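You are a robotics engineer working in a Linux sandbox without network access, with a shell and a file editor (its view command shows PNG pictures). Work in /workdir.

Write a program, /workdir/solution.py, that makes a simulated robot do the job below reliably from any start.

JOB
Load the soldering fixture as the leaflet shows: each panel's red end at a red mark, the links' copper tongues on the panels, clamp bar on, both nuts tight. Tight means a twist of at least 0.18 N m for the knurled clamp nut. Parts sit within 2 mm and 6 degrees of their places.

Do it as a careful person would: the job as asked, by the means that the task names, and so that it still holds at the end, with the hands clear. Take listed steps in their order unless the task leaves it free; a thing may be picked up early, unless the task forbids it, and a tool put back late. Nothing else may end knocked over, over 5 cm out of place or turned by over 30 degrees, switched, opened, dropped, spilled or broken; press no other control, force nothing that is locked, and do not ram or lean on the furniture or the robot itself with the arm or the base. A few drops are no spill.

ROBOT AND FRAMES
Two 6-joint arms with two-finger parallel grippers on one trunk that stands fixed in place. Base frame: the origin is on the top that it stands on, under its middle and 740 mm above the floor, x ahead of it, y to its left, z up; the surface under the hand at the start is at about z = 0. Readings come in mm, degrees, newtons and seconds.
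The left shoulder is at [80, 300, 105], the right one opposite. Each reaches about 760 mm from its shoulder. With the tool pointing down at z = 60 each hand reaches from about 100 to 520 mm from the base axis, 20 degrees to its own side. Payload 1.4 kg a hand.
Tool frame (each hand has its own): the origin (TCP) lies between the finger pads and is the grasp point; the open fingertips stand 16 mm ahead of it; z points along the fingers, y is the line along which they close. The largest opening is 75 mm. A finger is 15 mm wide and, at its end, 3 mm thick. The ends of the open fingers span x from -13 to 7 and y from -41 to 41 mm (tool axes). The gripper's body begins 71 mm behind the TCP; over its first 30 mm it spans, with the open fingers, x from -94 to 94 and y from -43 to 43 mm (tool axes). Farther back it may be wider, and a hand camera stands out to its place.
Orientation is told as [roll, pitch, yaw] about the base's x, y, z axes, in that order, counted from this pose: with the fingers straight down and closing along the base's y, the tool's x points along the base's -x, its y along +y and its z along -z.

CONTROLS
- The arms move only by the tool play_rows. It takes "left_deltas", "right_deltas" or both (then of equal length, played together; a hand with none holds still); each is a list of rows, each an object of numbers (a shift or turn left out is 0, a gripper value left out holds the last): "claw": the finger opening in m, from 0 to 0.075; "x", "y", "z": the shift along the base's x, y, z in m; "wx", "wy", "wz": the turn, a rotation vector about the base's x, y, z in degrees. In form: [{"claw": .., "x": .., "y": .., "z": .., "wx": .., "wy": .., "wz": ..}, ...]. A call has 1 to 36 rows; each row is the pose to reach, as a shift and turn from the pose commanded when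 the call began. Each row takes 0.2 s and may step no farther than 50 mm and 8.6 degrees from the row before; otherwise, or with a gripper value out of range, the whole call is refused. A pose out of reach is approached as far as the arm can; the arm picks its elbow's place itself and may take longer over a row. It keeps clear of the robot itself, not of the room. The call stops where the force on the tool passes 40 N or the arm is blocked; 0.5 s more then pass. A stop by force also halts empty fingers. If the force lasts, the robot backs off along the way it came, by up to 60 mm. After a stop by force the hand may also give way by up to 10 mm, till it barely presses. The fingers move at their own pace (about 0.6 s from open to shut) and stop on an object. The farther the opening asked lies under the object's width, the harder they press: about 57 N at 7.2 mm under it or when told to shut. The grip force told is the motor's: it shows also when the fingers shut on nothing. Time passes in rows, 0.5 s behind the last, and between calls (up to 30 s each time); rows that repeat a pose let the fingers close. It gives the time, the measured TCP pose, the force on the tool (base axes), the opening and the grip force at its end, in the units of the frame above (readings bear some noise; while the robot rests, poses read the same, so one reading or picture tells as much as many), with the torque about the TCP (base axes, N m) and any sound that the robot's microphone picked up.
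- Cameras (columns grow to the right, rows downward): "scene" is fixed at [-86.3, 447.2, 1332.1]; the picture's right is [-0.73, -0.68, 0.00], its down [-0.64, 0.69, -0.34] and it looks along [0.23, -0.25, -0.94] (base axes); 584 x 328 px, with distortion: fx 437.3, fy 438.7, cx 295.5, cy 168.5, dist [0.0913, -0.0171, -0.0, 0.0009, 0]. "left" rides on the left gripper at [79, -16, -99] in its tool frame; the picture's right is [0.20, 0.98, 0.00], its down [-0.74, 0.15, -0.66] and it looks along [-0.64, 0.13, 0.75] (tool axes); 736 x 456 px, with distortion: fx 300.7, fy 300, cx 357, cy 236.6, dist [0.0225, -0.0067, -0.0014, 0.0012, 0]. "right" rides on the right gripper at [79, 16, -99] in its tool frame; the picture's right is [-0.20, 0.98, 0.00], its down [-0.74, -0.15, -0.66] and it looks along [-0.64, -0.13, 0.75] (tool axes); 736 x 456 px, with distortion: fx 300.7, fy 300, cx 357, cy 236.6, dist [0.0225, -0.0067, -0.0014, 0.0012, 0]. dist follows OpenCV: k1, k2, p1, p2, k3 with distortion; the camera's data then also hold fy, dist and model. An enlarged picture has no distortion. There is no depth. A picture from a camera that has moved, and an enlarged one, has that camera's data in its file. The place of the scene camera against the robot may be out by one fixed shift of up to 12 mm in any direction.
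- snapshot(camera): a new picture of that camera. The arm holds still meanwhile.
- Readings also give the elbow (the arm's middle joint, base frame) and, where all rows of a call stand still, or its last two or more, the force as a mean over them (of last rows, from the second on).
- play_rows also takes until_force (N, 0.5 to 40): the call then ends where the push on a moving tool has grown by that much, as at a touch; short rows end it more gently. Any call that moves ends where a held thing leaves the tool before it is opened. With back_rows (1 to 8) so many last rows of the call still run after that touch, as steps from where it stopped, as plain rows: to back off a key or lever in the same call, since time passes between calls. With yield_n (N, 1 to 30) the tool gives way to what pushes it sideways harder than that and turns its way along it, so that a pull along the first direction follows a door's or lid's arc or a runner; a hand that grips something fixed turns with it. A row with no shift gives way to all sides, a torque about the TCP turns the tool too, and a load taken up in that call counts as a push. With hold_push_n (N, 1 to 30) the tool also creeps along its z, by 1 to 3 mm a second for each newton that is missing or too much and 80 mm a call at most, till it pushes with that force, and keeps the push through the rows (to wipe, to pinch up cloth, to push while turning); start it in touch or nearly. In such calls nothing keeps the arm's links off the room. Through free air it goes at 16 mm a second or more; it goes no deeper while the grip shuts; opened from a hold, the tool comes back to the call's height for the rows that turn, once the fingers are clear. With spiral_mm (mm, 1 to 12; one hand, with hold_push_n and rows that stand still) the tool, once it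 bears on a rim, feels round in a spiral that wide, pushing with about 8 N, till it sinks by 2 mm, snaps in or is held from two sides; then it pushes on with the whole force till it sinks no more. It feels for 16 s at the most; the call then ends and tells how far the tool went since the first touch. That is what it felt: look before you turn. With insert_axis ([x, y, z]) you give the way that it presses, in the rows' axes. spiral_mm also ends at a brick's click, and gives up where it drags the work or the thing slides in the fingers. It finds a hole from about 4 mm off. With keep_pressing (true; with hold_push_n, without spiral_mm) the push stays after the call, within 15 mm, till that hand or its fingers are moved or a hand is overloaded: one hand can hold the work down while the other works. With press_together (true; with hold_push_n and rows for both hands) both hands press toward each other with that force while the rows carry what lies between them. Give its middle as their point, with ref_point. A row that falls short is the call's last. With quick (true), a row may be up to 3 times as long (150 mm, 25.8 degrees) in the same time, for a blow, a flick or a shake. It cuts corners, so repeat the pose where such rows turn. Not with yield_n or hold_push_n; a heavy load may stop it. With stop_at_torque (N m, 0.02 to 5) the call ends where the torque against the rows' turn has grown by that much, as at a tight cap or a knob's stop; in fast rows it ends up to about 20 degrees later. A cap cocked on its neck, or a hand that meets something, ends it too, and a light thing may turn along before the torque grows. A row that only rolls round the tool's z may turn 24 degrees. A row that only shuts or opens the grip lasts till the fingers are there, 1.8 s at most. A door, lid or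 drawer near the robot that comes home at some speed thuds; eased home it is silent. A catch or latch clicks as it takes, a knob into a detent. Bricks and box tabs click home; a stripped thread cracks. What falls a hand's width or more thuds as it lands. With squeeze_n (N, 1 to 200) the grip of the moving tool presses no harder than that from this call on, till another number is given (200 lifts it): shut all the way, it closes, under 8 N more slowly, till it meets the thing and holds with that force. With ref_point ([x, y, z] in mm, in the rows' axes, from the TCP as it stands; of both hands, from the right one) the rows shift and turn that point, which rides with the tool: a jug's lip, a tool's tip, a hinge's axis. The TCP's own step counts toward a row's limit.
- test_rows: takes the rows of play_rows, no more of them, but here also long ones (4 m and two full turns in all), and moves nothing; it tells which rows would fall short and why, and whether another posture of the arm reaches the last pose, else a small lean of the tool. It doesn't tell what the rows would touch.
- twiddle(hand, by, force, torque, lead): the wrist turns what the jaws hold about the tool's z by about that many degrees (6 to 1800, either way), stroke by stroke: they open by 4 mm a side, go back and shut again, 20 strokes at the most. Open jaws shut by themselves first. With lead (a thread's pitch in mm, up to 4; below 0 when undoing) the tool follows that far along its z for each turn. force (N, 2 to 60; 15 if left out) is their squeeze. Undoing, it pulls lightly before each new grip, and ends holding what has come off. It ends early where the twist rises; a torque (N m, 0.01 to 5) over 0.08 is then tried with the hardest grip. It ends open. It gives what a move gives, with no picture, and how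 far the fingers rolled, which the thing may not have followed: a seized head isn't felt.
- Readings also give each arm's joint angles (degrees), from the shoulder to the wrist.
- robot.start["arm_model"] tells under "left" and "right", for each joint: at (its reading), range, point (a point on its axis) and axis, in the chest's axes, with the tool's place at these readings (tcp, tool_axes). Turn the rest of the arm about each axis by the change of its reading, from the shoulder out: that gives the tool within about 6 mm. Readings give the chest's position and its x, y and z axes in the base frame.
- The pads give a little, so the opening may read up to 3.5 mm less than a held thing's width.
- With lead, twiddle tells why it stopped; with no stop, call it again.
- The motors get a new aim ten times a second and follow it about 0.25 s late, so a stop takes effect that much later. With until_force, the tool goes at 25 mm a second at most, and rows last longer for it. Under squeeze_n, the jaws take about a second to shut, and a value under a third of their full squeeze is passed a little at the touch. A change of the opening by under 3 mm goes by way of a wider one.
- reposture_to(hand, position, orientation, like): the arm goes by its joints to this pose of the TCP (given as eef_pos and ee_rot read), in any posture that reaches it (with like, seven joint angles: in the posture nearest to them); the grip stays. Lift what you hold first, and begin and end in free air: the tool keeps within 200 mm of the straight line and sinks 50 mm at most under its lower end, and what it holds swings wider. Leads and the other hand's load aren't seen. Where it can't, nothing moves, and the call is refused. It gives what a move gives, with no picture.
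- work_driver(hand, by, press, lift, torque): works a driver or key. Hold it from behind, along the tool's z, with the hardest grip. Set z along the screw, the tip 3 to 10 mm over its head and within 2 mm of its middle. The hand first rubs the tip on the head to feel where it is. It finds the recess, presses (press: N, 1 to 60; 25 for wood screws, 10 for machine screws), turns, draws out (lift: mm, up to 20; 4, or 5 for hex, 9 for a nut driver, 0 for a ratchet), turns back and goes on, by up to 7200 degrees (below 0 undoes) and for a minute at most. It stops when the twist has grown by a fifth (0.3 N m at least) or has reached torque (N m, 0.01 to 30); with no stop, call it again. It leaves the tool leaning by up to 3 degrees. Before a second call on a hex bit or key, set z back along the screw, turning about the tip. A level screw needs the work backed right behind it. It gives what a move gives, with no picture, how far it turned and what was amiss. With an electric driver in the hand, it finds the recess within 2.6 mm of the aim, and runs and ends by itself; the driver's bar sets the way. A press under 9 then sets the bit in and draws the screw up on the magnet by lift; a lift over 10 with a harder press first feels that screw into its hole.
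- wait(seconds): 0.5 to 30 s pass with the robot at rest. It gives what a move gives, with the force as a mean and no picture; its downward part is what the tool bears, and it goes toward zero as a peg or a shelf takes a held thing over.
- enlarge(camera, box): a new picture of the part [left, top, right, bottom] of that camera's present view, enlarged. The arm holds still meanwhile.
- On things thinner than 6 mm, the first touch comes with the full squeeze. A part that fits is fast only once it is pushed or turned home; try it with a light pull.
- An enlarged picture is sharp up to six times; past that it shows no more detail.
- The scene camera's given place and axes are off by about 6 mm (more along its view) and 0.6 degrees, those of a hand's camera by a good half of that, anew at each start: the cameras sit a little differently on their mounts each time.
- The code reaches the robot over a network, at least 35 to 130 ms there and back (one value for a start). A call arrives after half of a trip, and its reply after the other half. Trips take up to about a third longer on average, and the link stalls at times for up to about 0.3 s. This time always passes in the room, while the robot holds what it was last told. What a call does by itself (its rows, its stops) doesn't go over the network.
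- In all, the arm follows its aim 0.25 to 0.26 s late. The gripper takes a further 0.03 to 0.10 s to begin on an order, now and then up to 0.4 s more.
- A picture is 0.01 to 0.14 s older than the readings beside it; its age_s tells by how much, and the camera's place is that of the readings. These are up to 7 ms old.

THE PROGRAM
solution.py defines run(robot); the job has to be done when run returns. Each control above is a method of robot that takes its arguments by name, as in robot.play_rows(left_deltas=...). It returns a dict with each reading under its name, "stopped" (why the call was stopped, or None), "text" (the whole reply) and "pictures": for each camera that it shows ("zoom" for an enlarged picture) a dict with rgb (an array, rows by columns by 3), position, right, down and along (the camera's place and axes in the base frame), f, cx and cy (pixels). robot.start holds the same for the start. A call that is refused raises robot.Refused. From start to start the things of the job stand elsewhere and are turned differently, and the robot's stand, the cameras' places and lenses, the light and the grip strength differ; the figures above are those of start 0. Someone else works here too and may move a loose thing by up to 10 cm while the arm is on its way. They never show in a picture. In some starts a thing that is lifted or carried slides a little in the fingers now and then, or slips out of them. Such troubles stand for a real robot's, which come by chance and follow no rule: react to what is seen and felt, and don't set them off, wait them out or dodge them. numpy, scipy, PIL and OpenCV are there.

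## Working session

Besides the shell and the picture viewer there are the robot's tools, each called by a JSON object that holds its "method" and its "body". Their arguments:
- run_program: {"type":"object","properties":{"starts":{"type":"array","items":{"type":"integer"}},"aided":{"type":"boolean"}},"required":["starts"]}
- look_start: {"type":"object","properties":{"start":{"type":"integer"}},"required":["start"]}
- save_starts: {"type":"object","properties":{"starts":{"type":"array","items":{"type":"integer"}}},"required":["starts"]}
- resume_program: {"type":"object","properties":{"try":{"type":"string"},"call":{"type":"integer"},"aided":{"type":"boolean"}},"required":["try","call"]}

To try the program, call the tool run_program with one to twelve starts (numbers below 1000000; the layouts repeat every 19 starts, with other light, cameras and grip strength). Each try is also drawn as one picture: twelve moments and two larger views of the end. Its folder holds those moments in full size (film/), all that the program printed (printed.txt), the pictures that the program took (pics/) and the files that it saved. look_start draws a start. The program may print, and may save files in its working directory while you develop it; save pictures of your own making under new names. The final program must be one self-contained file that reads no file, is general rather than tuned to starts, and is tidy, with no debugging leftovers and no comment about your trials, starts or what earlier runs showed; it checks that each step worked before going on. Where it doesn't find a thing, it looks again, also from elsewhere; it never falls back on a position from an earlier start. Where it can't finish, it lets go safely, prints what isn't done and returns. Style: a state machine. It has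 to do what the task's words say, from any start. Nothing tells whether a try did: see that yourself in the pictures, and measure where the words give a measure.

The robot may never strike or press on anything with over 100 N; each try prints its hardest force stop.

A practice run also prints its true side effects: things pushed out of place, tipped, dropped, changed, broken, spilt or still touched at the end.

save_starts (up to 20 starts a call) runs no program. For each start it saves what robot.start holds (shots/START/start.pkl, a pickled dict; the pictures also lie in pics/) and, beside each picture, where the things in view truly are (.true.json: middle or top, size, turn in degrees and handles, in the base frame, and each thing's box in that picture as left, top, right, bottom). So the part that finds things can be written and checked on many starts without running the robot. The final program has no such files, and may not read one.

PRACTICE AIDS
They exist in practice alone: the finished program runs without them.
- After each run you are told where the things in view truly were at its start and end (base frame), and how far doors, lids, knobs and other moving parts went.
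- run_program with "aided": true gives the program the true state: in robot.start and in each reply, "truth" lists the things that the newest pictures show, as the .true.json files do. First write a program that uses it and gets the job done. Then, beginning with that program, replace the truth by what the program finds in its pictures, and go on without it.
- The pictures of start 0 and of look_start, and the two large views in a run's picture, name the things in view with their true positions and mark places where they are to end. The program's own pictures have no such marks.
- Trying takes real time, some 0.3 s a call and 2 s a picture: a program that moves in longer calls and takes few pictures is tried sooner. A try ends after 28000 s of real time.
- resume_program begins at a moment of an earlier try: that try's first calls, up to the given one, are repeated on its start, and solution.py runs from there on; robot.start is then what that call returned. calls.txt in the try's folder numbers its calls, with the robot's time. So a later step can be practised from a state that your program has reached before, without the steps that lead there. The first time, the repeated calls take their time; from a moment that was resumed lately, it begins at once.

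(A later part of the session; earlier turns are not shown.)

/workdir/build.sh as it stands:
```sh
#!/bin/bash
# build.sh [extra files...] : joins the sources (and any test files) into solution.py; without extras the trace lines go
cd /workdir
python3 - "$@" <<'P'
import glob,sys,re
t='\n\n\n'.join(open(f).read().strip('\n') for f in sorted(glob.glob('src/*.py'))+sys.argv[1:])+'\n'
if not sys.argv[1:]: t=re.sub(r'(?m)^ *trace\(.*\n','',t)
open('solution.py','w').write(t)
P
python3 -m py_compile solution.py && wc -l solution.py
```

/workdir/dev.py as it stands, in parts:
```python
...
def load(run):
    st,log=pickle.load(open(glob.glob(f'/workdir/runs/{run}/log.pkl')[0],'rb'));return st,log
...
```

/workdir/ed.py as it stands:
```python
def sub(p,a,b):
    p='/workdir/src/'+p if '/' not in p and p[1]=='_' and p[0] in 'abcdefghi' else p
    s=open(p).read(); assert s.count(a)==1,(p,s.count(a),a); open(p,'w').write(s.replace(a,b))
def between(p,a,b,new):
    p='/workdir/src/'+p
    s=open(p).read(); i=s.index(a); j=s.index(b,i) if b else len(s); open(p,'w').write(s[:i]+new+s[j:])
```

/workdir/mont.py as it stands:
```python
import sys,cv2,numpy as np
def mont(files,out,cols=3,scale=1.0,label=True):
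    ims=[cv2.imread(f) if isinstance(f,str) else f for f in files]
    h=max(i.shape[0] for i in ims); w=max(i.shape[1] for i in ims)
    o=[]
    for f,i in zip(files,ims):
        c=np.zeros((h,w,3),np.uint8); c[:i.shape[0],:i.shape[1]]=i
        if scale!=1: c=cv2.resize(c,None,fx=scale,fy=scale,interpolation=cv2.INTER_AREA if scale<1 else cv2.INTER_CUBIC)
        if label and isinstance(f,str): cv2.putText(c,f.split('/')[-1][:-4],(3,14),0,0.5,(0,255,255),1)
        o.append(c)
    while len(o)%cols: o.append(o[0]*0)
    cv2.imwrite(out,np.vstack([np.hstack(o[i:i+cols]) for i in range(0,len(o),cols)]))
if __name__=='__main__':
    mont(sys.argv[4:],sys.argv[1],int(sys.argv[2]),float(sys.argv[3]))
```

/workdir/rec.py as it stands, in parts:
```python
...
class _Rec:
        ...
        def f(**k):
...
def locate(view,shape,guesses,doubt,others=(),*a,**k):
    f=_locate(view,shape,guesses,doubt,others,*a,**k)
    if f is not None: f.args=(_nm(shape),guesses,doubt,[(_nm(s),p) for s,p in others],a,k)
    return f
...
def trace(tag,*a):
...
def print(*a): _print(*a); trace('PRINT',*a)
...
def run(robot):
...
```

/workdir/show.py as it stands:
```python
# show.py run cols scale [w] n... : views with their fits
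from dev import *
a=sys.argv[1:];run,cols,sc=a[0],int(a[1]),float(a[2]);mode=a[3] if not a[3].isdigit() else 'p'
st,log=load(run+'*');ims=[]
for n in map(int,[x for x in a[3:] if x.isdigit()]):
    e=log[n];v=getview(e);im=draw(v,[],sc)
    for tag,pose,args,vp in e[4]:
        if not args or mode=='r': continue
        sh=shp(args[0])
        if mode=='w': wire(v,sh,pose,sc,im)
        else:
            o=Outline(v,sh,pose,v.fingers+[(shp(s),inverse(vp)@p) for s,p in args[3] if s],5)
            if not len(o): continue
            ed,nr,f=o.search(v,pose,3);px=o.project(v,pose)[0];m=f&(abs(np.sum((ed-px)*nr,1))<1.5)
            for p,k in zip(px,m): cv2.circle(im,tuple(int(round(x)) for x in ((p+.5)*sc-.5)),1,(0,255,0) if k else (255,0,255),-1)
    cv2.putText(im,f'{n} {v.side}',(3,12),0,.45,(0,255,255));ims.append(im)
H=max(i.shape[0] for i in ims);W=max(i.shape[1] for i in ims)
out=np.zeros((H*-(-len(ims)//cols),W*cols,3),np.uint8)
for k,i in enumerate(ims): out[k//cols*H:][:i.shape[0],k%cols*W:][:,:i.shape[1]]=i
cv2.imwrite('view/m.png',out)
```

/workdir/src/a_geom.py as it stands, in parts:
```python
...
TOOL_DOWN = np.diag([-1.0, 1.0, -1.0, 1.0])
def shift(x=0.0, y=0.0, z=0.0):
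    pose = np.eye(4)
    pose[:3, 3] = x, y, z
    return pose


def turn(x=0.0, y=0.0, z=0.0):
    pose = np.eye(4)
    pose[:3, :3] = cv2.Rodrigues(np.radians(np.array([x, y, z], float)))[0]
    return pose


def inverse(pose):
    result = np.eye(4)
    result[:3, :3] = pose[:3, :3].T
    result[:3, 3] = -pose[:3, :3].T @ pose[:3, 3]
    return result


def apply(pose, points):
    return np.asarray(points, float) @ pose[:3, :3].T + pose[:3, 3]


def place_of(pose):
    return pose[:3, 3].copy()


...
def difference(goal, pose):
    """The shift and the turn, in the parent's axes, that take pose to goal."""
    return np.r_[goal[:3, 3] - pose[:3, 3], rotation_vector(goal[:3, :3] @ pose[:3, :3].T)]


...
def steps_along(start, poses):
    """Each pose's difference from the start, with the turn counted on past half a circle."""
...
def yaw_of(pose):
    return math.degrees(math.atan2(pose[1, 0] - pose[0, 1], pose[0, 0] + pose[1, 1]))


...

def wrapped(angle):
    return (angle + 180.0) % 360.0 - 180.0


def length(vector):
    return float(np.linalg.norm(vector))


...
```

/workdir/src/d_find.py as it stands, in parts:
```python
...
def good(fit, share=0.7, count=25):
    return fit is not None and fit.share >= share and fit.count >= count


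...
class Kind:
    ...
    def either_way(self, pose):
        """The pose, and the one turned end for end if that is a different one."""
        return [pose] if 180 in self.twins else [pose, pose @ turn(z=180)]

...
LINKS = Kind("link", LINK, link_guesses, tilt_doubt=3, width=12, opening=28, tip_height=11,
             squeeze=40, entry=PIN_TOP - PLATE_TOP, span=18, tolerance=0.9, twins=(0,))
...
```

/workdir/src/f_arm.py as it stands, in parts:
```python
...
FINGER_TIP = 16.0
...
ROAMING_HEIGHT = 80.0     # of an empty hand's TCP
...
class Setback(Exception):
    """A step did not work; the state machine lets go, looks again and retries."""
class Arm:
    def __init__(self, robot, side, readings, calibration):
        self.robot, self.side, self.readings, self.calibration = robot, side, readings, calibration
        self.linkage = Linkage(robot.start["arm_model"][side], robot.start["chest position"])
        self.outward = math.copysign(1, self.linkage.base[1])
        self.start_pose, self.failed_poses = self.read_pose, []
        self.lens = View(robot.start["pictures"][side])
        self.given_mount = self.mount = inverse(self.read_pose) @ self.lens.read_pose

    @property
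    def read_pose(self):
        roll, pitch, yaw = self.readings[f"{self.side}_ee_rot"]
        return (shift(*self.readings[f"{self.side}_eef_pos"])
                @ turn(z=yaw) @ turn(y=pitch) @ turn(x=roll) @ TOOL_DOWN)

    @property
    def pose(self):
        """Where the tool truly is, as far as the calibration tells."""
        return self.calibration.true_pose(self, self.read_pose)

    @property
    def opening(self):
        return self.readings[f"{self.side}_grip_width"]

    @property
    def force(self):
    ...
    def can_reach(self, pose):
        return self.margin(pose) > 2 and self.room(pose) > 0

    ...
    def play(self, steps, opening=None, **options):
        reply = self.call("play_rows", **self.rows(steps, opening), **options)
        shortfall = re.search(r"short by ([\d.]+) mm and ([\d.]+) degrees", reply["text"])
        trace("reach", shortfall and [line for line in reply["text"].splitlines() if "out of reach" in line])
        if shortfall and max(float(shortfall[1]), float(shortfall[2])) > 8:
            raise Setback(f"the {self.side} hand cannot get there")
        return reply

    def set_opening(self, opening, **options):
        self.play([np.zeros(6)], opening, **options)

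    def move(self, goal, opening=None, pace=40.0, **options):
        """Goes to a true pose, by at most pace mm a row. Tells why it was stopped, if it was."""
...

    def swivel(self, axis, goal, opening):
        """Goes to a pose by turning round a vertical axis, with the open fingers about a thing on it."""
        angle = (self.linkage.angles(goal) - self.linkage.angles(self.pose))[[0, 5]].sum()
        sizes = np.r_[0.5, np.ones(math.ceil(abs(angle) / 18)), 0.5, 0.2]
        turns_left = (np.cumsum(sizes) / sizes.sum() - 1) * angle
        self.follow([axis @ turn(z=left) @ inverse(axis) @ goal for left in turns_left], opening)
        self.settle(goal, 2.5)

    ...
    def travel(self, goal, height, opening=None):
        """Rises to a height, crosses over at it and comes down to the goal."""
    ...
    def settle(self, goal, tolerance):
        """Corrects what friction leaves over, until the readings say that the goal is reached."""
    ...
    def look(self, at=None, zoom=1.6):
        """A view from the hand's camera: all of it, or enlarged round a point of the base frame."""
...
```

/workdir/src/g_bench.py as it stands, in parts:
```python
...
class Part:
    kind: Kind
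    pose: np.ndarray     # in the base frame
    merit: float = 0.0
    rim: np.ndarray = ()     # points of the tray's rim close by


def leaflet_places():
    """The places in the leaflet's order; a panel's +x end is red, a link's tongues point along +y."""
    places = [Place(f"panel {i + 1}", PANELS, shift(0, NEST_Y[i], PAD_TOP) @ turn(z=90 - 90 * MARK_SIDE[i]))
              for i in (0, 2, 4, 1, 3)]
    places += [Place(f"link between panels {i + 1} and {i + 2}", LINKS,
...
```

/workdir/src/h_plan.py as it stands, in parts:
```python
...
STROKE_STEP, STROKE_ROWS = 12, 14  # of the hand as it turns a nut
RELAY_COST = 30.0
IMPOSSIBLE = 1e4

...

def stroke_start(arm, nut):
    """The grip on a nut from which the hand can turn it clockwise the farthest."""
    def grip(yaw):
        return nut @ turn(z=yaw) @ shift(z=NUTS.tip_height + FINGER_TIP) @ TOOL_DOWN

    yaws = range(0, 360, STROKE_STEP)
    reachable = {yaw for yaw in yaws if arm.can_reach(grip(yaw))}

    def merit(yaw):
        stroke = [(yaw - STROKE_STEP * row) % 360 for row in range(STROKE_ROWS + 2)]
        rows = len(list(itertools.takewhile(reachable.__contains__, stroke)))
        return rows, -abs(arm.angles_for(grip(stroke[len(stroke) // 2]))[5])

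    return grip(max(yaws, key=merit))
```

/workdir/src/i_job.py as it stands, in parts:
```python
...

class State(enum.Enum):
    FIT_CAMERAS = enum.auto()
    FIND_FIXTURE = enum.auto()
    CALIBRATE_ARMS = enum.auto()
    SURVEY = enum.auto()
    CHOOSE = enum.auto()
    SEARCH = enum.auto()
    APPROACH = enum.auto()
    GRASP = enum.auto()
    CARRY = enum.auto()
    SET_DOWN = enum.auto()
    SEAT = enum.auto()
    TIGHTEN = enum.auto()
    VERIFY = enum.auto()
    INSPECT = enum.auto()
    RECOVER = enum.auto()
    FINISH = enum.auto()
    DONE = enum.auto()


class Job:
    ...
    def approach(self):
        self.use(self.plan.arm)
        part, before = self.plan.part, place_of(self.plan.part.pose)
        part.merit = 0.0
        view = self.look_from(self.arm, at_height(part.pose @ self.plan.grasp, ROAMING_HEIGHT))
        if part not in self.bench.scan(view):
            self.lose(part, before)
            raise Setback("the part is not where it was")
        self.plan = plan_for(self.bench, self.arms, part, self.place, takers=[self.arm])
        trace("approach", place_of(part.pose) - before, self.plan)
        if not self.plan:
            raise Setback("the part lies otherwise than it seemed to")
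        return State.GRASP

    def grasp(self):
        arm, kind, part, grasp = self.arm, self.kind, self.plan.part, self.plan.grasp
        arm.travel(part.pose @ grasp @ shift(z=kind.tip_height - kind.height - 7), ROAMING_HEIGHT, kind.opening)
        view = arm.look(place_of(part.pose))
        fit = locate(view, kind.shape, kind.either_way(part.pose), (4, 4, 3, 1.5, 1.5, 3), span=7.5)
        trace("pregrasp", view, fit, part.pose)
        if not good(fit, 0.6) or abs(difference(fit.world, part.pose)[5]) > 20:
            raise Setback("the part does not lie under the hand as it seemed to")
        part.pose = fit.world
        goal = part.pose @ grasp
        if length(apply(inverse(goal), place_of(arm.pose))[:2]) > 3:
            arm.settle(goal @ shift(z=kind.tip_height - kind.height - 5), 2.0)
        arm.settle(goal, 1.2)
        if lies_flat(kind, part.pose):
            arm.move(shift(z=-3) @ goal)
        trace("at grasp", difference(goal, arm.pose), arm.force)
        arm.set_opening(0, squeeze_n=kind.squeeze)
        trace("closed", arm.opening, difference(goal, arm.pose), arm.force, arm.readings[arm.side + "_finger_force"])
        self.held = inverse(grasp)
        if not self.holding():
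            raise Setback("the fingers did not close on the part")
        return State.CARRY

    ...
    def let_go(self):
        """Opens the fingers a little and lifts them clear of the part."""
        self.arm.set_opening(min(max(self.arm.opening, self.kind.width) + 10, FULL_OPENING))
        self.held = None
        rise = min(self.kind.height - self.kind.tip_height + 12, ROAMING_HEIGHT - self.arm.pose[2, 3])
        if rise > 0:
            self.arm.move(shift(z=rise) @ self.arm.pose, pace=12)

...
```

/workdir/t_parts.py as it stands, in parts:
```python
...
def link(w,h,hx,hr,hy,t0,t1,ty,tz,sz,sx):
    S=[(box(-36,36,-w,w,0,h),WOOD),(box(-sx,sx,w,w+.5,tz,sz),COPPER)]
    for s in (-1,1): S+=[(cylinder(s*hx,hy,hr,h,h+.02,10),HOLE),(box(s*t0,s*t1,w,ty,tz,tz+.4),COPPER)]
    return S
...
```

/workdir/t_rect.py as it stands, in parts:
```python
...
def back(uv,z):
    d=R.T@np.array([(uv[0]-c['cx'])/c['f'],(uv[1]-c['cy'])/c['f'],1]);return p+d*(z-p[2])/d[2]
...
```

```bash
cd /workdir && python3 - <<'P'
from ed import *
sub('f_arm.py','''    @property
    def twist(self):
        """The torque against a clockwise turn about the vertical, in N m."""
        return self.readings[f"{self.side}_wrist_torque"][2]
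''','''    @property
    def torque(self):
        return np.array(self.readings[f"{self.side}_wrist_torque"])

    @property
    def twist(self):
        """The torque against a clockwise turn about the vertical, in N m."""
        return self.torque[2]
''')
sub('f_arm.py','''    def swivel(self''','''    def press_along(self, poses):
        """Moves the soft arm's aim from the first pose through the others, whatever holds the hand back."""
        start, *rest = map(self.as_read, poses)
        stopped = self.play(steps_along(start, rest))["stopped"]
        if stopped:
            raise Setback(f"the {self.side} arm was stopped: {stopped}")

    def swivel(self''')
sub('g_bench.py','''    rim: np.ndarray = ()     # points of the tray's rim close by
''','''    rim: np.ndarray = ()     # points of the tray's rim close by

    @property
    def across_rim(self):
        return self.kind is LINKS and sum(np.all(np.abs(apply(inverse(self.pose), point)[:2]) < (28, 5))
                                          for point in self.rim) > 2
''')
sub('h_plan.py','''def stroke_start(''','''def rocking_grip(arm, link):
    """A grip with the fingertips level with a link's underside, and the angles to which it can be rocked."""
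    options = []
    for lean, yaw in itertools.product((0, 14, 28, 40), (0, 180)):
        grasp = shift(z=lean / 12) @ turn(z=yaw) @ turn(y=lean) @ shift(z=FINGER_TIP) @ TOOL_DOWN
        angles = [angle for angle in (ROCKING_ANGLE, -ROCKING_ANGLE)
                  if all(arm.can_reach(link @ turn(x=share * angle) @ grasp) for share in (-0.25, 0.5, 1))]
        options.append((grasp, angles))
    return max(options, key=lambda option: len(option[1]))


def stroke_start(''')
sub('h_plan.py','''RELAY_COST = 30.0
''','''ROCKING_ANGLE = 25.0               # of a link that is jammed on the tray's rim
RELAY_COST = 30.0
''')
sub('i_job.py','''    GRASP = enum.auto()
''','''    LOOSEN = enum.auto()
    GRASP = enum.auto()
''')
sub('i_job.py','''

class State(''','''TRAY_FLOOR = 4.0
ROCKING_PUSH = 12.0      # mm of aim below the touch: about 7 N, which bounds the leverage
JAMMED_TORQUE = 0.35     # N m


class State(''')
between('i_job.py','''        return State.GRASP

    def grasp''','''        goal = part.pose @ grasp
''','''        return State.LOOSEN if part.across_rim else State.GRASP

    def see_under_hand(self, part, tilt_doubt=1.5):
        view, shape = self.arm.look(place_of(part.pose)), part.kind.shape
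        fit = locate(view, shape, part.kind.either_way(part.pose), (4, 4, 3, tilt_doubt, tilt_doubt, 3), span=10)
        trace("pregrasp", view, fit, part.pose)
        if not good(fit, 0.6) or abs(difference(fit.world, part.pose)[5]) > 20:
            raise Setback("the part does not lie under the hand as it seemed to")
        part.pose = fit.world

    def rock(self, link, grasp, angle):
        """Levers a link over a fingertip that rests on the tray, and back. Gives the torque that it took."""
        arm, fingertip = self.arm, shift(y=-math.copysign(LINKS.width / 2 + 2, angle))
        way = [shift(z=-ROCKING_PUSH) @ link @ fingertip @ turn(x=angle * step / 7) @ inverse(fingertip) @ grasp
               for step in range(-2, 8)]
        arm.settle(link @ grasp, 1.5)
        arm.press_along([link @ grasp, way[2]])
        arm.set_opening(0, squeeze_n=200)
        arm.press_along(way[2:])
        torque = abs(arm.torque @ link[:3, 0])
        trace("rocked", angle, torque, arm.force, arm.opening, difference(way[-1], arm.pose))
        arm.press_along(way[::-1])
        arm.set_opening(LINKS.opening)
        arm.press_along([way[0], way[1], link @ grasp])
        return torque

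    def loosen(self):
        """A link that lies across the tray's rim may be jammed on it: rocks it until it gives easily."""
        arm, part = self.arm, self.plan.part
        grasp, angles = rocking_grip(arm, part.pose)
        arm.travel(shift(z=LINKS.height + 7) @ part.pose @ grasp, ROAMING_HEIGHT, LINKS.opening)
        self.see_under_hand(part, tilt_doubt=6)
        for angle in itertools.islice(itertools.cycle(angles), 30):
            torque = self.rock(shift(*part.pose[:2, 3], TRAY_FLOOR + 2) @ turn(z=yaw_of(part.pose)), grasp, angle)
            self.see_under_hand(part, tilt_doubt=6)
            if torque < JAMMED_TORQUE:
                arm.move(shift(z=LINKS.height + 7) @ arm.pose)
                return State.GRASP
        raise Setback("the link is jammed on the tray's rim")

    def grasp(self):
        arm, kind, part, grasp = self.arm, self.kind, self.plan.part, self.plan.grasp
        arm.travel(part.pose @ grasp @ shift(z=kind.tip_height - kind.height - 7), ROAMING_HEIGHT, kind.opening)
        self.see_under_hand(part)
''')
sub('rec.py',"'FREE'","'LOOSEN'")
P
cat > cfg.py <<'P'
CFG=dict(resume=[('023_start9',30),('023_start5',64),('023_start16',71)],stop='state.name in ("SEAT","SET_DOWN","RECOVER")')
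_suh=Job.see_under_hand
def _suh2(job,*a,**k):
    _suh(job,*a,**k); arm=job.arm
    T=[t for t in arm.readings.get('truth',[]) if 'tray' in t['name'] or ('link' in t['name'] and length(np.subtract(t['centre'][:2],job.plan.part.pose[:2,3]))<25)]
    trace('    T',*['| %d %d %d y%d t%d z%d-%d'%(*t['centre'],t['yaw'],t['tilt'],*t['foot_top_z']) for t in T])
Job.see_under_hand=_suh2
def test(job,state):
    job.let_go(); job.run(State.LOOSEN)
P
./build.sh cfg.py rec.py
```

```text
1888 solution.py
```

{"method": "resume_program", "body": {"try": "023_start9", "call": 30, "aided": true}}

```text
start 9: the program ran to its end; ended at 156 s after 84 calls; force stops 0; side effects: sf link3 is still touched; picture: runs/030_start9/film.png
truly, at the start (base frame, mm): red-tipped solar panel middle [273.0, 257.0, 17.0], turned -91.0 degrees; red-tipped solar panel middle [272.0, 165.0, 17.0], turned 89.0 degrees; red-tipped solar panel middle [337.0, 257.0, 17.0], turned 89.0 degrees; red-tipped solar panel middle [336.0, 165.0, 17.0], turned -91.0 degrees; red-tipped solar panel middle [401.0, 210.0, 17.0], turned -91.0 degrees; tab link middle [177.0, -347.0, 15.0], turned -94.0 degrees; tab link middle [169.0, -452.0, 15.0], turned -94.0 degrees; tab link middle [283.0, -337.0, 15.0], turned -9.0 degrees; tab link middle [204.0, -501.0, 16.0], turned 86.0 degrees; clamp bar middle [368.0, -188.0, 6.0], turned 90.0 degrees; knurled clamp nut middle [377.0, -415.0, 8.0], turned 28.0 degrees; knurled clamp nut middle [303.0, -510.0, 12.0], turned -5.0 degrees; panel rest middle [337.0, 211.0, 8.0], turned -91.0 degrees; leaflet middle [540.0, -123.0, 133.0], turned -93.0 degrees; black parts tray middle [230.0, -404.0, 5.0], turned -94.0 degrees
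truly, at the end (base frame, mm): red-tipped solar panel middle [273.0, 257.0, 17.0], turned -91.0 degrees; red-tipped solar panel middle [272.0, 165.0, 17.0], turned 89.0 degrees; red-tipped solar panel middle [337.0, 257.0, 17.0], turned 89.0 degrees; red-tipped solar panel middle [336.0, 165.0, 17.0], turned -91.0 degrees; red-tipped solar panel middle [401.0, 210.0, 17.0], turned -91.0 degrees; tab link middle [188.0, -365.0, 15.0], turned -88.0 degrees; tab link middle [191.0, -468.0, 15.0], turned -88.0 degrees; tab link middle [291.0, -343.0, 15.0], turned -2.0 degrees; tab link middle [293.0, -1.0, 41.0], turned -90.0 degrees; clamp bar middle [368.0, -188.0, 6.0], turned 90.0 degrees; knurled clamp nut middle [377.0, -415.0, 8.0], turned 28.0 degrees; knurled clamp nut middle [334.0, -511.0, 12.0], turned 3.0 degrees; panel rest middle [337.0, 211.0, 8.0], turned -91.0 degrees; leaflet middle [540.0, -123.0, 133.0], turned -93.0 degrees; black parts tray middle [247.0, -416.0, 5.0], turned -88.0 degrees
real s 155 cpu 1 calls 114
```

```bash
cd /workdir && grep -v pregrasp runs/030_start9/trace.txt | cut -c1-120 | paste - - | head -40
```

```text
32 STATE LOOSEN	34     T | 204 -501 16 y86 t0 z5-27 | 230 -404 5 y-94 t0 z0-10
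39 rocked 25.00 1.50 [ 0.9 -1.3 16.4] 12.20 [ 0.4 1.2 -15.5 0.4 -0.6 -0.1]	43     T | 204 -501 16 y86 t0 z5-27 | 230 -404 5 y-94 t0 z0-10
49 rocked -25.00 1.18 [-5.8 0.1 8.2] 11.90 [ 1.4 -0.6 -19.5 -0.7 2.2 0.7]	53     T | 204 -501 17 y86 t1 z6-28 | 230 -405 5 y-94 t0 z0-10
57 rocked 25.00 1.45 [-1.4 -2.5 16.7] 11.90 [ 0.1 1.8 -17.2 1. -1.5 0. ]	61     T | 213 -506 17 y88 t3 z5-28 | 235 -408 5 y-92 t0 z0-10
66 rocked -25.00 1.00 [-3.2 -3.2 7.5] 11.90 [ -3.2 0.7 -17.6 -0.5 2.9 -0.1]	70     T | 216 -507 18 y88 t3 z6-29 | 238 -409 5 y-92 t0 z0-10
74 rocked 25.00 1.39 [ 0.2 -2.4 16.4] 11.90 [ -0.1 2.3 -16.7 0.2 -0.9 0.1]	78     T | 223 -510 18 y90 t1 z6-29 | 242 -412 5 y-90 t0 z0-10
83 rocked -25.00 1.10 [-4.5 -2.7 8.5] 11.90 [ -2.1 1.6 -17.4 0. 3.4 -0.2]	87     T | 225 -512 18 y91 t3 z6-30 | 243 -413 5 y-89 t0 z0-10
91 rocked 25.00 1.40 [ 0.6 -0.2 15.2] 11.70 [ -0.1 2.7 -17.5 0.7 -1.2 -0. ]	95     T | 231 -513 19 y92 t7 z4-35 | 247 -416 5 y-88 t0 z0-10
99 rocked -25.00 0.08 [-3.5 1.2 2.7] 11.20 [ 3. 1.1 -10. 0.2 0.3 -0.7]	103     T | 230 -513 19 y92 t7 z4-35 | 247 -416 5 y-88 t0 z0-10
104 STATE GRASP	106     T | 230 -513 19 y92 t7 z4-35 | 247 -416 5 y-88 t0 z0-10
109 at grasp [ 0.7 -1.2 1.5 -0.2 -0.4 0. ] [-1.8 2.1 -1.2]	110 closed 11.20 [ 0.5 -0.1 1.2 0. -0.3 -0.1] [-1.4 3.4 0. ] 33.80
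110 STATE CARRY	114 PRINT real s 155 cpu 1 calls 114
```

```bash
cd /workdir && python3 - <<'P'
from ed import *
between('i_job.py','''    def rock(self''','''    def grasp(self''','''    def rock(self, link, origin, grasp, angle, push):
        """Levers a link over a fingertip that rests on the tray, and back. Gives the torque that it took.

        It is rocked about where it lay at first, so that the tray does not wander.
        """
        arm, fingertip = self.arm, shift(y=-math.copysign(LINKS.width / 2 + 2, angle))
        over, on_floor = link @ grasp, shift(z=-10) @ link @ grasp
        way = [shift(z=-push) @ origin @ fingertip @ turn(x=angle * step / 7) @ inverse(fingertip) @ grasp
               for step in range(-2, 8)]
        arm.settle(over, 1.5)
        arm.press_along([over, on_floor])
        arm.set_opening(0, squeeze_n=200)
        arm.press_along([on_floor] + way[2:])
        torque = abs(arm.torque @ link[:3, 0])
        trace("rocked", angle, push, torque, arm.force, arm.opening, difference(way[-1], arm.pose)[:3])
        arm.press_along(way[::-1])
        arm.set_opening(LINKS.opening)
        arm.press_along(way[:2] + [origin @ grasp])
        return torque

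    def loosen(self):
        """A link that lies across the tray's rim may be jammed on it: rocks it until it gives easily."""
        arm, part = self.arm, self.plan.part
        grasp, angles = rocking_grip(arm, part.pose)
        arm.travel(shift(z=LINKS.height + 7) @ part.pose @ grasp, ROAMING_HEIGHT, LINKS.opening)
        self.see_under_hand(part, tilt_doubt=6)
        origin, pushes = level(part.pose, TRAY_FLOOR + 2), dict.fromkeys(angles, 4.0)
        for angle in itertools.islice(itertools.cycle(angles), 40):
            torque = self.rock(level(part.pose, TRAY_FLOOR + 2), origin, grasp, angle, pushes[angle])
            self.see_under_hand(part, tilt_doubt=6)
            if torque < ROCKING_TORQUE / 4:
                arm.move(shift(z=LINKS.height + 7) @ arm.pose)
                return State.GRASP
            pushes[angle] = min(pushes[angle] + 12 * (ROCKING_TORQUE - torque), 20)
        raise Setback("the link is jammed on the tray's rim")

''')
sub('i_job.py','''ROCKING_PUSH = 12.0      # mm of aim below the touch: about 7 N, which bounds the leverage
JAMMED_TORQUE = 0.35     # N m
''','''ROCKING_TORQUE = 1.15    # N m: leaves a levering fingertip well under the force that is allowed
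''')
sub('a_geom.py','''def wrapped(''','''def level(pose, height):
    return shift(*pose[:2, 3], height) @ turn(z=yaw_of(pose))


def wrapped(''')
sub('f_arm.py','''self.play(steps_along(start, rest))["stopped"]''','''self.play(steps_along(start, rest), quick=True)["stopped"]''')
P
./build.sh cfg.py rec.py
```

```text
1897 solution.py
```

{"method": "resume_program", "body": {"try": "023_start9", "call": 30, "aided": true}}

```text
start 9: the program ran to its end; ended at 169 s after 91 calls; force stops 0; side effects: sf link3 is still touched; picture: runs/031_start9/film.png
truly, at the start (base frame, mm): red-tipped solar panel middle [273.0, 257.0, 17.0], turned -91.0 degrees; red-tipped solar panel middle [272.0, 165.0, 17.0], turned 89.0 degrees; red-tipped solar panel middle [337.0, 257.0, 17.0], turned 89.0 degrees; red-tipped solar panel middle [336.0, 165.0, 17.0], turned -91.0 degrees; red-tipped solar panel middle [401.0, 210.0, 17.0], turned -91.0 degrees; tab link middle [177.0, -347.0, 15.0], turned -94.0 degrees; tab link middle [169.0, -452.0, 15.0], turned -94.0 degrees; tab link middle [283.0, -337.0, 15.0], turned -9.0 degrees; tab link middle [204.0, -501.0, 16.0], turned 86.0 degrees; clamp bar middle [368.0, -188.0, 6.0], turned 90.0 degrees; knurled clamp nut middle [377.0, -415.0, 8.0], turned 28.0 degrees; knurled clamp nut middle [303.0, -510.0, 12.0], turned -5.0 degrees; panel rest middle [337.0, 211.0, 8.0], turned -91.0 degrees; leaflet middle [540.0, -123.0, 133.0], turned -93.0 degrees; black parts tray middle [230.0, -404.0, 5.0], turned -94.0 degrees
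truly, at the end (base frame, mm): red-tipped solar panel middle [273.0, 257.0, 17.0], turned -91.0 degrees; red-tipped solar panel middle [272.0, 165.0, 17.0], turned 89.0 degrees; red-tipped solar panel middle [337.0, 257.0, 17.0], turned 89.0 degrees; red-tipped solar panel middle [336.0, 165.0, 17.0], turned -91.0 degrees; red-tipped solar panel middle [401.0, 210.0, 17.0], turned -91.0 degrees; tab link middle [179.0, -353.0, 15.0], turned -94.0 degrees; tab link middle [171.0, -458.0, 15.0], turned -98.0 degrees; tab link middle [283.0, -344.0, 15.0], turned -10.0 degrees; tab link middle [293.0, -3.0, 41.0], turned -90.0 degrees; clamp bar middle [368.0, -188.0, 6.0], turned 90.0 degrees; knurled clamp nut middle [377.0, -415.0, 8.0], turned 28.0 degrees; knurled clamp nut middle [306.0, -516.0, 12.0], turned -1.0 degrees; panel rest middle [337.0, 211.0, 8.0], turned -91.0 degrees; leaflet middle [540.0, -123.0, 133.0], turned -93.0 degrees; black parts tray middle [231.0, -410.0, 5.0], turned -95.0 degrees
real s 201 cpu 2 calls 121
```

{"method": "resume_program", "body": {"try": "023_start5", "call": 64, "aided": true}}

```text
start 5: the program ran to its end; ended at 164 s after 24 calls; force stops 1, the hardest at 42 N; side effects: sf tray is still touched; sf link0 is still touched; picture: runs/032_start5/film.png
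truly, at the start (base frame, mm): red-tipped solar panel middle [250.0, 310.0, 17.0], turned -102.0 degrees; red-tipped solar panel middle [232.0, 220.0, 17.0], turned 78.0 degrees; red-tipped solar panel middle [313.0, 297.0, 17.0], turned 78.0 degrees; red-tipped solar panel middle [295.0, 207.0, 17.0], turned -102.0 degrees; red-tipped solar panel middle [367.0, 239.0, 17.0], turned -102.0 degrees; tab link middle [163.0, -348.0, 16.0], turned 13.0 degrees; tab link middle [162.0, -465.0, 11.0], turned 120.0 degrees; tab link middle [246.0, -369.0, 15.0], turned -77.0 degrees; tab link middle [270.0, -472.0, 15.0], turned -77.0 degrees; clamp bar middle [366.0, -56.0, 6.0], turned -83.0 degrees; knurled clamp nut middle [320.0, -307.0, 12.0], turned 164.0 degrees; knurled clamp nut middle [498.0, -381.0, 8.0], turned 45.0 degrees; panel rest middle [304.0, 252.0, 8.0], turned -102.0 degrees; black parts tray middle [260.0, -420.0, 5.0], turned -77.0 degrees; leaflet middle [578.0, -43.0, 133.0], turned -94.0 degrees
truly, at the end (base frame, mm): red-tipped solar panel middle [250.0, 310.0, 17.0], turned -102.0 degrees; red-tipped solar panel middle [232.0, 220.0, 17.0], turned 78.0 degrees; red-tipped solar panel middle [313.0, 297.0, 17.0], turned 78.0 degrees; red-tipped solar panel middle [295.0, 207.0, 17.0], turned -102.0 degrees; red-tipped solar panel middle [367.0, 239.0, 17.0], turned -102.0 degrees; tab link middle [239.0, -280.0, 42.0], turned -106.0 degrees; tab link middle [82.0, -284.0, 11.0], turned -6.0 degrees; tab link middle [194.0, -337.0, 37.0], turned 151.0 degrees; tab link middle [133.0, -350.0, 36.0], turned -153.0 degrees; clamp bar middle [366.0, -56.0, 6.0], turned -83.0 degrees; knurled clamp nut middle [190.0, -435.0, 31.0], turned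 33.0 degrees; knurled clamp nut middle [498.0, -381.0, 8.0], turned 45.0 degrees; black parts tray middle [126.0, -330.0, 27.0], turned 164.0 degrees; panel rest middle [304.0, 252.0, 8.0], turned -102.0 degrees; leaflet middle [578.0, -43.0, 133.0], turned -94.0 degrees
Setback with the link between panels 1 and 2: the right arm was stopped on its way: stopped in row 22 (right hand): the arm was blocked; the commanded pose is now the measured one.
real s 38 cpu 1 calls 88
```

{"method": "resume_program", "body": {"try": "023_start16", "call": 71, "aided": true}}

```text
start 16: the program ran to its end; ended at 259 s after 148 calls; force stops 0; side effects: sf link0 is still touched; picture: runs/033_start16/film.png
truly, at the start (base frame, mm): red-tipped solar panel middle [227.0, 239.0, 17.0], turned -118.0 degrees; red-tipped solar panel middle [183.0, 158.0, 17.0], turned 62.0 degrees; red-tipped solar panel middle [284.0, 209.0, 17.0], turned 62.0 degrees; red-tipped solar panel middle [240.0, 128.0, 17.0], turned -118.0 degrees; red-tipped solar panel middle [318.0, 138.0, 17.0], turned -118.0 degrees; tab link middle [146.0, -439.0, 16.0], turned -90.0 degrees; tab link middle [149.0, -585.0, 15.0], turned -90.0 degrees; tab link middle [208.0, -472.0, 15.0], turned 31.0 degrees; tab link middle [244.0, -593.0, 15.0], turned 26.0 degrees; clamp bar middle [414.0, -186.0, 6.0], turned 102.0 degrees; knurled clamp nut middle [404.0, -436.0, 8.0], turned 158.0 degrees; knurled clamp nut middle [349.0, -431.0, 8.0], turned -50.0 degrees; panel rest middle [262.0, 168.0, 8.0], turned -118.0 degrees; leaflet middle [596.0, -190.0, 133.0], turned -90.0 degrees; black parts tray middle [207.0, -532.0, 5.0], turned -90.0 degrees
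truly, at the end (base frame, mm): red-tipped solar panel middle [227.0, 239.0, 17.0], turned -118.0 degrees; red-tipped solar panel middle [183.0, 158.0, 17.0], turned 62.0 degrees; red-tipped solar panel middle [284.0, 209.0, 17.0], turned 62.0 degrees; red-tipped solar panel middle [240.0, 128.0, 17.0], turned -118.0 degrees; red-tipped solar panel middle [318.0, 138.0, 17.0], turned -118.0 degrees; tab link middle [294.0, -105.0, 44.0], turned -90.0 degrees; tab link middle [162.0, -592.0, 15.0], turned -89.0 degrees; tab link middle [208.0, -475.0, 15.0], turned 42.0 degrees; tab link middle [234.0, -593.0, 15.0], turned 41.0 degrees; clamp bar middle [414.0, -186.0, 6.0], turned 102.0 degrees; knurled clamp nut middle [404.0, -436.0, 8.0], turned 158.0 degrees; knurled clamp nut middle [349.0, -431.0, 8.0], turned -50.0 degrees; panel rest middle [262.0, 168.0, 8.0], turned -118.0 degrees; leaflet middle [596.0, -190.0, 133.0], turned -90.0 degrees; black parts tray middle [220.0, -538.0, 5.0], turned -89.0 degrees
real s 287 cpu 3 calls 219
```

```bash
cd /workdir && for d in runs/03[123]_*; do echo $d; grep -v pregrasp $d/trace.txt | cut -c1-100 | paste - - | head -24; done
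```

```text
runs/031_start9
32 STATE LOOSEN	34     T | 204 -501 16 y86 t0 z5-27 | 230 -404 5 y-94 t0 z0-10
39 rocked 25.00 4.00 1.27 [ 1.7 -2.5 15.8] 11.60 [ 1.6 0.6 -13.1]	43     T | 207 -503 16 y87 t0 z5-27 | 232 -406 5 y-93 t0 z0-10
48 rocked -25.00 4.00 0.58 [-3.8 2.5 2. ] 15.10 [ 0.1 0.7 -7.1]	52     T | 205 -503 17 y86 t1 z5-28 | 231 -406 5 y-94 t0 z0-10
55 rocked 25.00 2.51 1.11 [ 0.8 -3.2 11.8] 11.60 [ 3.2 2. -14.2]	59     T | 204 -505 17 y86 t1 z6-28 | 231 -408 5 y-94 t0 z0-10
64 rocked -25.00 10.79 1.24 [-5.1 -0.4 6.7] 12.10 [ -3.3 5.9 -14. ]	68     T | 209 -506 17 y87 t4 z6-29 | 234 -409 5 y-93 t0 z0-10
72 rocked 25.00 2.97 1.03 [ 0.8 -3.2 12.5] 11.60 [ 0.4 2.6 -14.2]	76     T | 207 -504 18 y86 t1 z6-29 | 232 -407 5 y-94 t0 z0-10
81 rocked -25.00 9.74 1.07 [-5.7 -1.4 7.8] 11.90 [ -0.4 4. -16.3]	85     T | 205 -504 18 y86 t2 z6-30 | 231 -408 5 y-94 t0 z0-10
89 rocked 25.00 4.39 1.12 [ 0.6 -4.3 12.5] 11.60 [ 0.1 5.1 -14.2]	93     T | 207 -507 19 y86 t5 z5-33 | 232 -409 5 y-94 t0 z0-10
98 rocked -25.00 10.68 1.18 [-7. -3.1 7.9] 11.90 [ 0.7 5.7 -16.3]	102     T | 204 -505 19 y85 t7 z4-35 | 231 -410 5 y-95 t0 z0-10
106 rocked 25.00 4.78 0.10 [ 1.7 -4.9 0.5] 11.20 [-2.6 0.8 -3.1]	110     T | 206 -498 19 y86 t6 z4-34 | 231 -410 5 y-95 t0 z0-10
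111 STATE GRASP	113     T | 206 -498 19 y86 t6 z4-34 | 231 -410 5 y-95 t0 z0-10
116 at grasp [ 0.7 -0.7 1.5 -0. -0.1 0.1] [ 1. -1.9 0.2]	117 closed 11.20 [ 1. -1. 1.5 -0.1 -0.3 -0.3] [0.2 0.6 0.3] 32.10
117 STATE CARRY	121 PRINT real s 201 cpu 2 calls 121
runs/032_start5
66 STATE LOOSEN	68     T | 162 -347 16 y13 t0 z5-27 | 260 -419 5 y-77 t0 z0-10
73   stopped play_rows stopped in row 1 (right hand): the force on the tool passed its limit at 42 N	74 rocked 25.00 4.00 0.08 [-0.6 -1. 1.4] 15.50 [ 1.2 -0.2 -21.4]
78     T | 162 -348 16 y13 t0 z5-27 | 260 -420 5 y-77 t0 z0-10	79 STATE GRASP
83     T | 162 -348 16 y13 t0 z5-27 | 260 -420 5 y-77 t0 z0-10	85 at grasp [ 1.1 0.2 0. -0.2 -0.4 0.2] [1.7 0.6 0.2]
86 closed 11.30 [ 1.1 -0. 0.2 -0.1 -0.2 -0.1] [1. 0.8 1.1] 35.20	86 STATE CARRY
88   stopped play_rows stopped in row 22 (right hand): the arm was blocked; the commanded pose is no	88 PRINT Setback with the link between panels 1 and 2: the right arm was stopped on its way: stopped
88 PRINT real s 38 cpu 1 calls 88	
runs/033_start16
73 STATE LOOSEN	77     T | 145 -439 16 y-90 t0 z5-27 | 206 -532 5 y-90 t0 z0-10
81 rocked 25.00 4.00 1.64 [-7.6 1.7 11.4] 12.20 [ 1.5 -0.4 -15. ]	85     T | 147 -438 17 y-90 t5 z5-29 | 208 -531 5 y-90 t0 z0-10
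91 rocked -25.00 4.00 0.71 [-0.2 -1.5 10.7] 14.10 [-1.1 0.6 -8.8]	95     T | 150 -435 17 y-90 t2 z5-28 | 210 -528 5 y-90 t0 z0-10
100 rocked 25.00 -1.88 1.28 [-6.3 3.3 9. ] 11.70 [ -1.8 -2. -12.7]	104     T | 151 -436 17 y-90 t6 z5-29 | 211 -529 5 y-90 t0 z0-10
108 rocked -25.00 9.28 1.03 [-0.1 1.4 16.8] 11.50 [ -2.4 -1.6 -16.7]	112     T | 150 -436 17 y-90 t3 z6-29 | 211 -529 5 y-90 t0 z0-10
117 rocked 25.00 -3.48 0.96 [-4.6 2. 5.9] 11.70 [-4. -2.1 -9.4]	121     T | 154 -439 18 y-90 t6 z6-30 | 214 -532 5 y-90 t0 z0-10
127 rocked -25.00 10.74 0.93 [-1.3 -2.3 18.9] 21.40 [ -4. 2.3 -18.6]	131     T | 156 -438 18 y-90 t3 z6-29 | 216 -531 5 y-90 t0 z0-10
137 rocked 25.00 -1.22 1.31 [-5.9 2.6 7.4] 11.80 [-6.7 -2.7 -6.9]	141     T | 153 -438 18 y-90 t3 z6-30 | 214 -531 5 y-90 t0 z0-10
145 rocked -25.00 13.40 0.98 [ 0.4 -1.4 20.1] 11.50 [ -5.2 -0.8 -19.9]	149     T | 153 -437 18 y-90 t1 z6-29 | 214 -530 5 y-90 t0 z0-10
155 rocked 25.00 -3.17 1.25 [-6.8 3.2 8.7] 12.50 [ -5.9 -2.3 -10.2]	159     T | 156 -440 18 y-90 t3 z6-30 | 216 -533 5 y-90 t0 z0-10
164 rocked -25.00 15.49 1.11 [-0.6 -1.6 22.9] 11.50 [ -8.1 2.1 -20.6]	168     T | 155 -439 18 y-90 t1 z6-29 | 217 -532 5 y-90 t0 z0-10
174 rocked 25.00 -4.37 1.30 [-5.5 4.7 8.1] 11.70 [-7.7 -2.3 -7.3]	178     T | 157 -440 18 y-90 t5 z6-31 | 218 -533 5 y-90 t0 z0-10
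184 rocked -25.00 15.97 1.07 [-0.3 1.1 22.2] 11.40 [ -7.2 -0.8 -22.2]	188     T | 155 -441 17 y-90 t3 z4-30 | 217 -533 5 y-90 t0 z0-10
194 rocked 25.00 -6.15 1.45 [-6.2 7.5 7.3] 11.50 [-6.3 2.5 -9.6]	198     T | 157 -448 19 y-89 t6 z4-34 | 220 -539 5 y-89 t0 z0-10
204 rocked -25.00 16.93 0.17 [-3.9 -4.8 17.1] 11.20 [-11. 8.3 -15.5]	208     T | 157 -446 19 y-90 t6 z4-34 | 220 -538 5 y-89 t0 z0-10
209 STATE GRASP	213     T | 157 -446 19 y-90 t6 z4-34 | 220 -538 5 y-89 t0 z0-10
215 at grasp [ 0. 0.2 0.2 -0.2 0. 0. ] [ 0. -1.5 0.9]	216 closed 11.40 [-0.8 0.2 -0.1 0.1 0.2 -0.1] [-0.8 -0.3 0.7] 36.10
216 STATE CARRY	219 PRINT real s 287 cpu 3 calls 219
```

```bash
cd /workdir && python3 - <<'P'
from dev import *
st,log=load('032*')
for i,e in enumerate(log[:15]): o=e[3]; print(i,e[0],o['right_eef_pos'],o['right_ee_rot'],o['right_force'],o['right_wrist_torque'],o['right_grip_width'],o['right_joint angles'])
print(log[8][3]['text'][:300])
P
python3 show.py 032 2 1 r 3 13; python3 - <<'P'
import cv2,glob,numpy as np
a=cv2.imread('/workdir/view/m.png'); f=sorted(glob.glob('/workdir/runs/032_start5/film/*')); print(f[-4:])
b=np.hstack([cv2.resize(cv2.imread(x),(a.shape[1]//2,456)) for x in f[-3:-1]]); cv2.imwrite('/workdir/view/m.png',np.vstack([a[:,:b.shape[1]],b]))
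P
```

```text
0 play_rows [163.6, -339.5, 34.9] [1.5, 28.0, 11.5] [-0.4, 0.0, -0.1] [-0.02, -0.02, 0.0] 22.6 [-5.3, 5.4, 0.0, 132.4, 69.6, 96.4, -14.9]
1 play_rows [163.5, -340.0, 56.2] [1.6, 28.3, 11.5] [0.7, 0.6, -2.4] [0.0, -0.02, -0.04] 22.6 [-5.4, 3.0, 0.0, 129.5, 75.1, 96.4, -14.9]
2 play_rows [169.5, -338.0, 52.5] [1.5, 39.1, 11.8] [-1.0, -0.7, 0.3] [0.05, 0.0, 0.03] 28.6 [-3.3, 15.0, 0.0, 124.7, 78.7, 97.9, -11.8]
['/workdir/runs/032_start5/film/08_115s.png', '/workdir/runs/032_start5/film/09_131s.png', '/workdir/runs/032_start5/film/10_148s.png', '/workdir/runs/032_start5/film/11_164s.png']Traceback (most recent call last):
  File "<stdin>", line 3, in <module>
KeyError: 'right_eef_pos'
```

View /workdir/view/m.png

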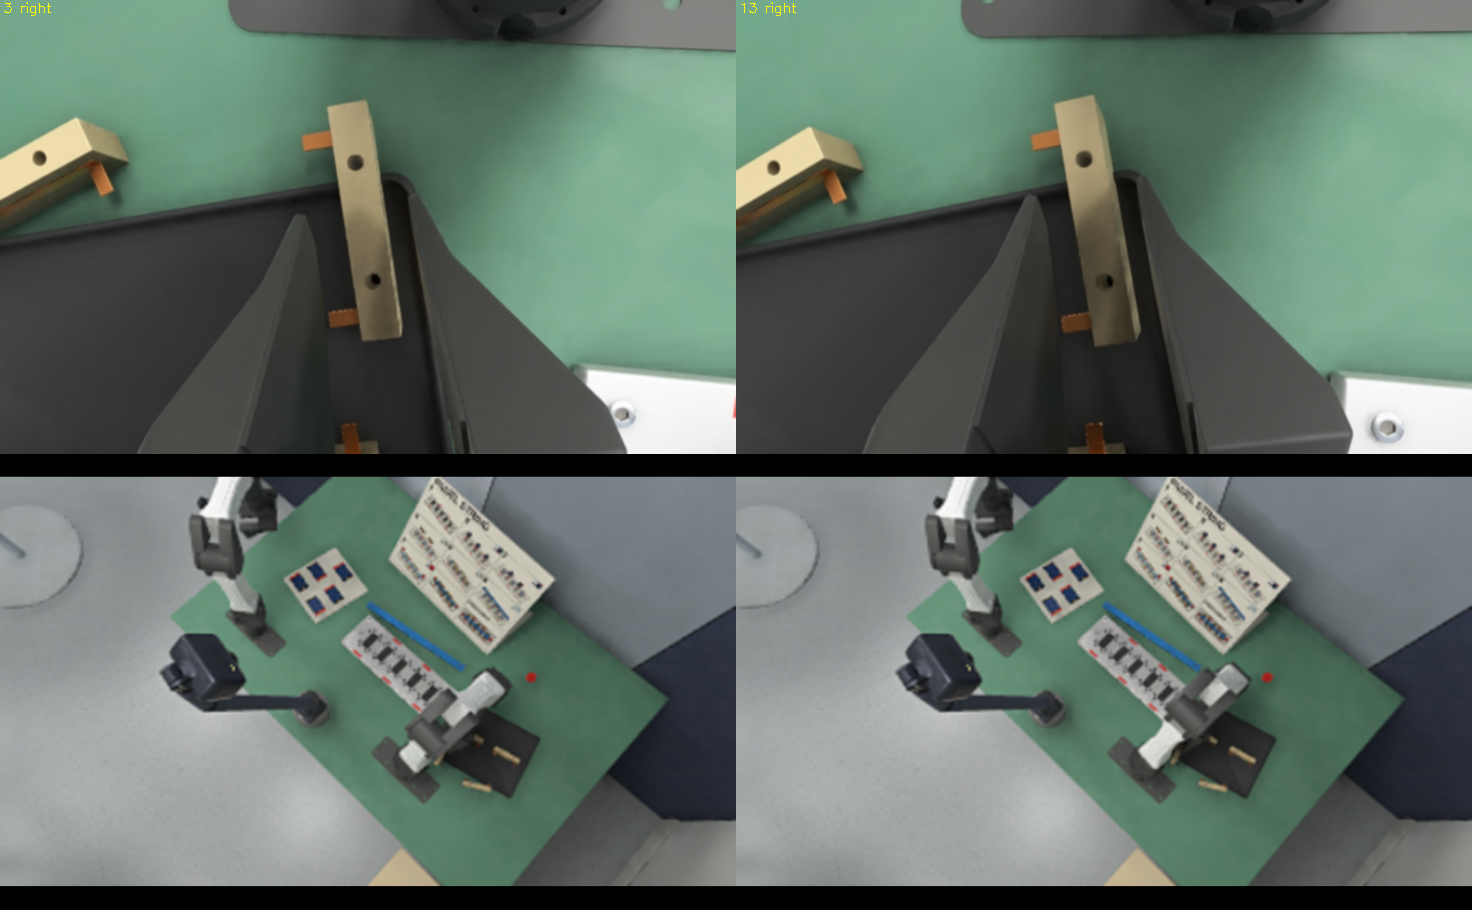

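```bash
cd /workdir && python3 - <<'P'
from ed import *
between('h_plan.py','def rocking_grip(','def stroke_start(','''def rocking_way(link, grasp, start, direction):
    """The poses of a hand that rocks a link over one fingertip, from a little before its start angle on."""
    fingertip = shift(y=-direction * (LINKS.width / 2 + 2))
    return [level(link, TRAY_FLOOR + 2) @ fingertip @ turn(x=direction * (start + angle)) @ inverse(fingertip) @ grasp
            for angle in np.arange(-2, 8) * ROCKING_ANGLE / 7]


def rocking_grip(arm, link):
    """A grip on a link with the fingertips on the tray's floor, its start angle and the ways it can be rocked."""
    options = []
    for start, lean, yaw in itertools.product((0, 8, 16, 20, 24), (0, 12), (0, 180)):
        grasp = turn(z=yaw) @ shift(-lean / 3, 0, lean / 12) @ turn(y=lean) @ shift(z=FINGER_TIP) @ TOOL_DOWN
        directions = [direction for direction in (1, -1)
                      if all(map(arm.can_reach, rocking_way(link, grasp, start, direction)))]
        options.append((grasp, start, directions if start == 0 else directions[:1]))
    return max(options, key=lambda option: len(option[2]))


''')
sub('h_plan.py','RELAY_COST = 30.0\n','TRAY_FLOOR = 4.0\nRELAY_COST = 30.0\n')
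sub('i_job.py','TRAY_FLOOR = 4.0\n','')
between('i_job.py','''    def rock(self''','''    def grasp(self''','''    def rock(self, way, aside, push):
        """Grips a link, levers it over a fingertip that rests on the tray, and back. Gives the torque that it took.

        aside: how far it has wandered with the tray; the rocking draws it back.
        """
        arm, over = self.arm, shift(*aside, 3) @ way[2]
        on_floor, pushed = shift(z=-13) @ over, [shift(z=-push) @ pose for pose in way]
        arm.settle(over, 1.5)
        arm.press_along([over, on_floor])
        arm.set_opening(0, squeeze_n=200)
        if not -4.5 < arm.opening - LINKS.width < 6:
            raise Setback("the fingers did not close on the link")
        arm.press_along([on_floor] + pushed[2:])
        torque = abs((arm.torque - np.cross(arm.pose[:3, 2] * FINGER_TIP / 1000, arm.force)) @ arm.pose[:3, 0])
        trace("rocked", push, torque, arm.force, arm.opening, difference(pushed[-1], arm.pose)[:3])
        arm.press_along(pushed[::-1])
        arm.set_opening(LINKS.opening)
        arm.press_along(pushed[:2] + [shift(z=3) @ way[2]])
        return torque

    def loosen(self):
        """A link that lies across the tray's rim may be jammed on it: rocks it until it gives easily."""
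        arm, part = self.arm, self.plan.part
        grasp, start, directions = rocking_grip(arm, part.pose)
        ways = {direction: rocking_way(part.pose, grasp, start, direction) for direction in directions}
        pushes, easy_strokes = dict.fromkeys(directions, 2.0), 0
        trace("rocking", grasp, start, directions)
        for stroke, direction in zip(range(48), itertools.cycle(directions)):
            grip = ways[direction][2]
            if stroke == 0:
                arm.travel(grip @ shift(z=-LINKS.height - 10), ROAMING_HEIGHT, LINKS.opening)
            self.see_under_hand(part, rolls=(0, direction * start, direction * (start + 12)))
            if easy_strokes == 2:
                arm.move(arm.pose @ shift(z=-LINKS.height - 10))
                return State.GRASP
            middle = shift(z=LINKS.height / 2)
            aside = difference(part.pose @ middle, grip @ inverse(grasp) @ middle)[:2]
            torque = self.rock(ways[direction], aside, pushes[direction])
            easy_strokes = easy_strokes + 1 if torque < ROCKING_TORQUE / 3 else 0
            pushes[direction] = min(pushes[direction] + 12 * (ROCKING_TORQUE - torque), 10 if easy_strokes else 20)
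        raise Setback("the link is jammed on the tray's rim")

''')
between('i_job.py','''    def see_under_hand(''','''        trace("pregrasp"''','''    def see_under_hand(self, part, rolls=()):
        """Finds a part anew from close by. rolls: angles to which it may have been rocked."""
        view, kind = self.arm.look(place_of(part.pose)), part.kind
        guesses = [level(part.pose, part.pose[2, 3]) @ turn(x=roll) for roll in rolls] or kind.either_way(part.pose)
        fit = locate(view, kind.shape, guesses, (4, 4, 3, 10, 5, 3) if rolls else (4, 4, 3, 1.5, 1.5, 3), span=10)
''')
P
grep -n "def set_opening" -A3 src/f_arm.py
```

```text
113:    def set_opening(self, opening, **options):
114-        self.play([np.zeros(6)], opening, **options)
115-
116-    def move(self, goal, opening=None, pace=40.0, **options):
```

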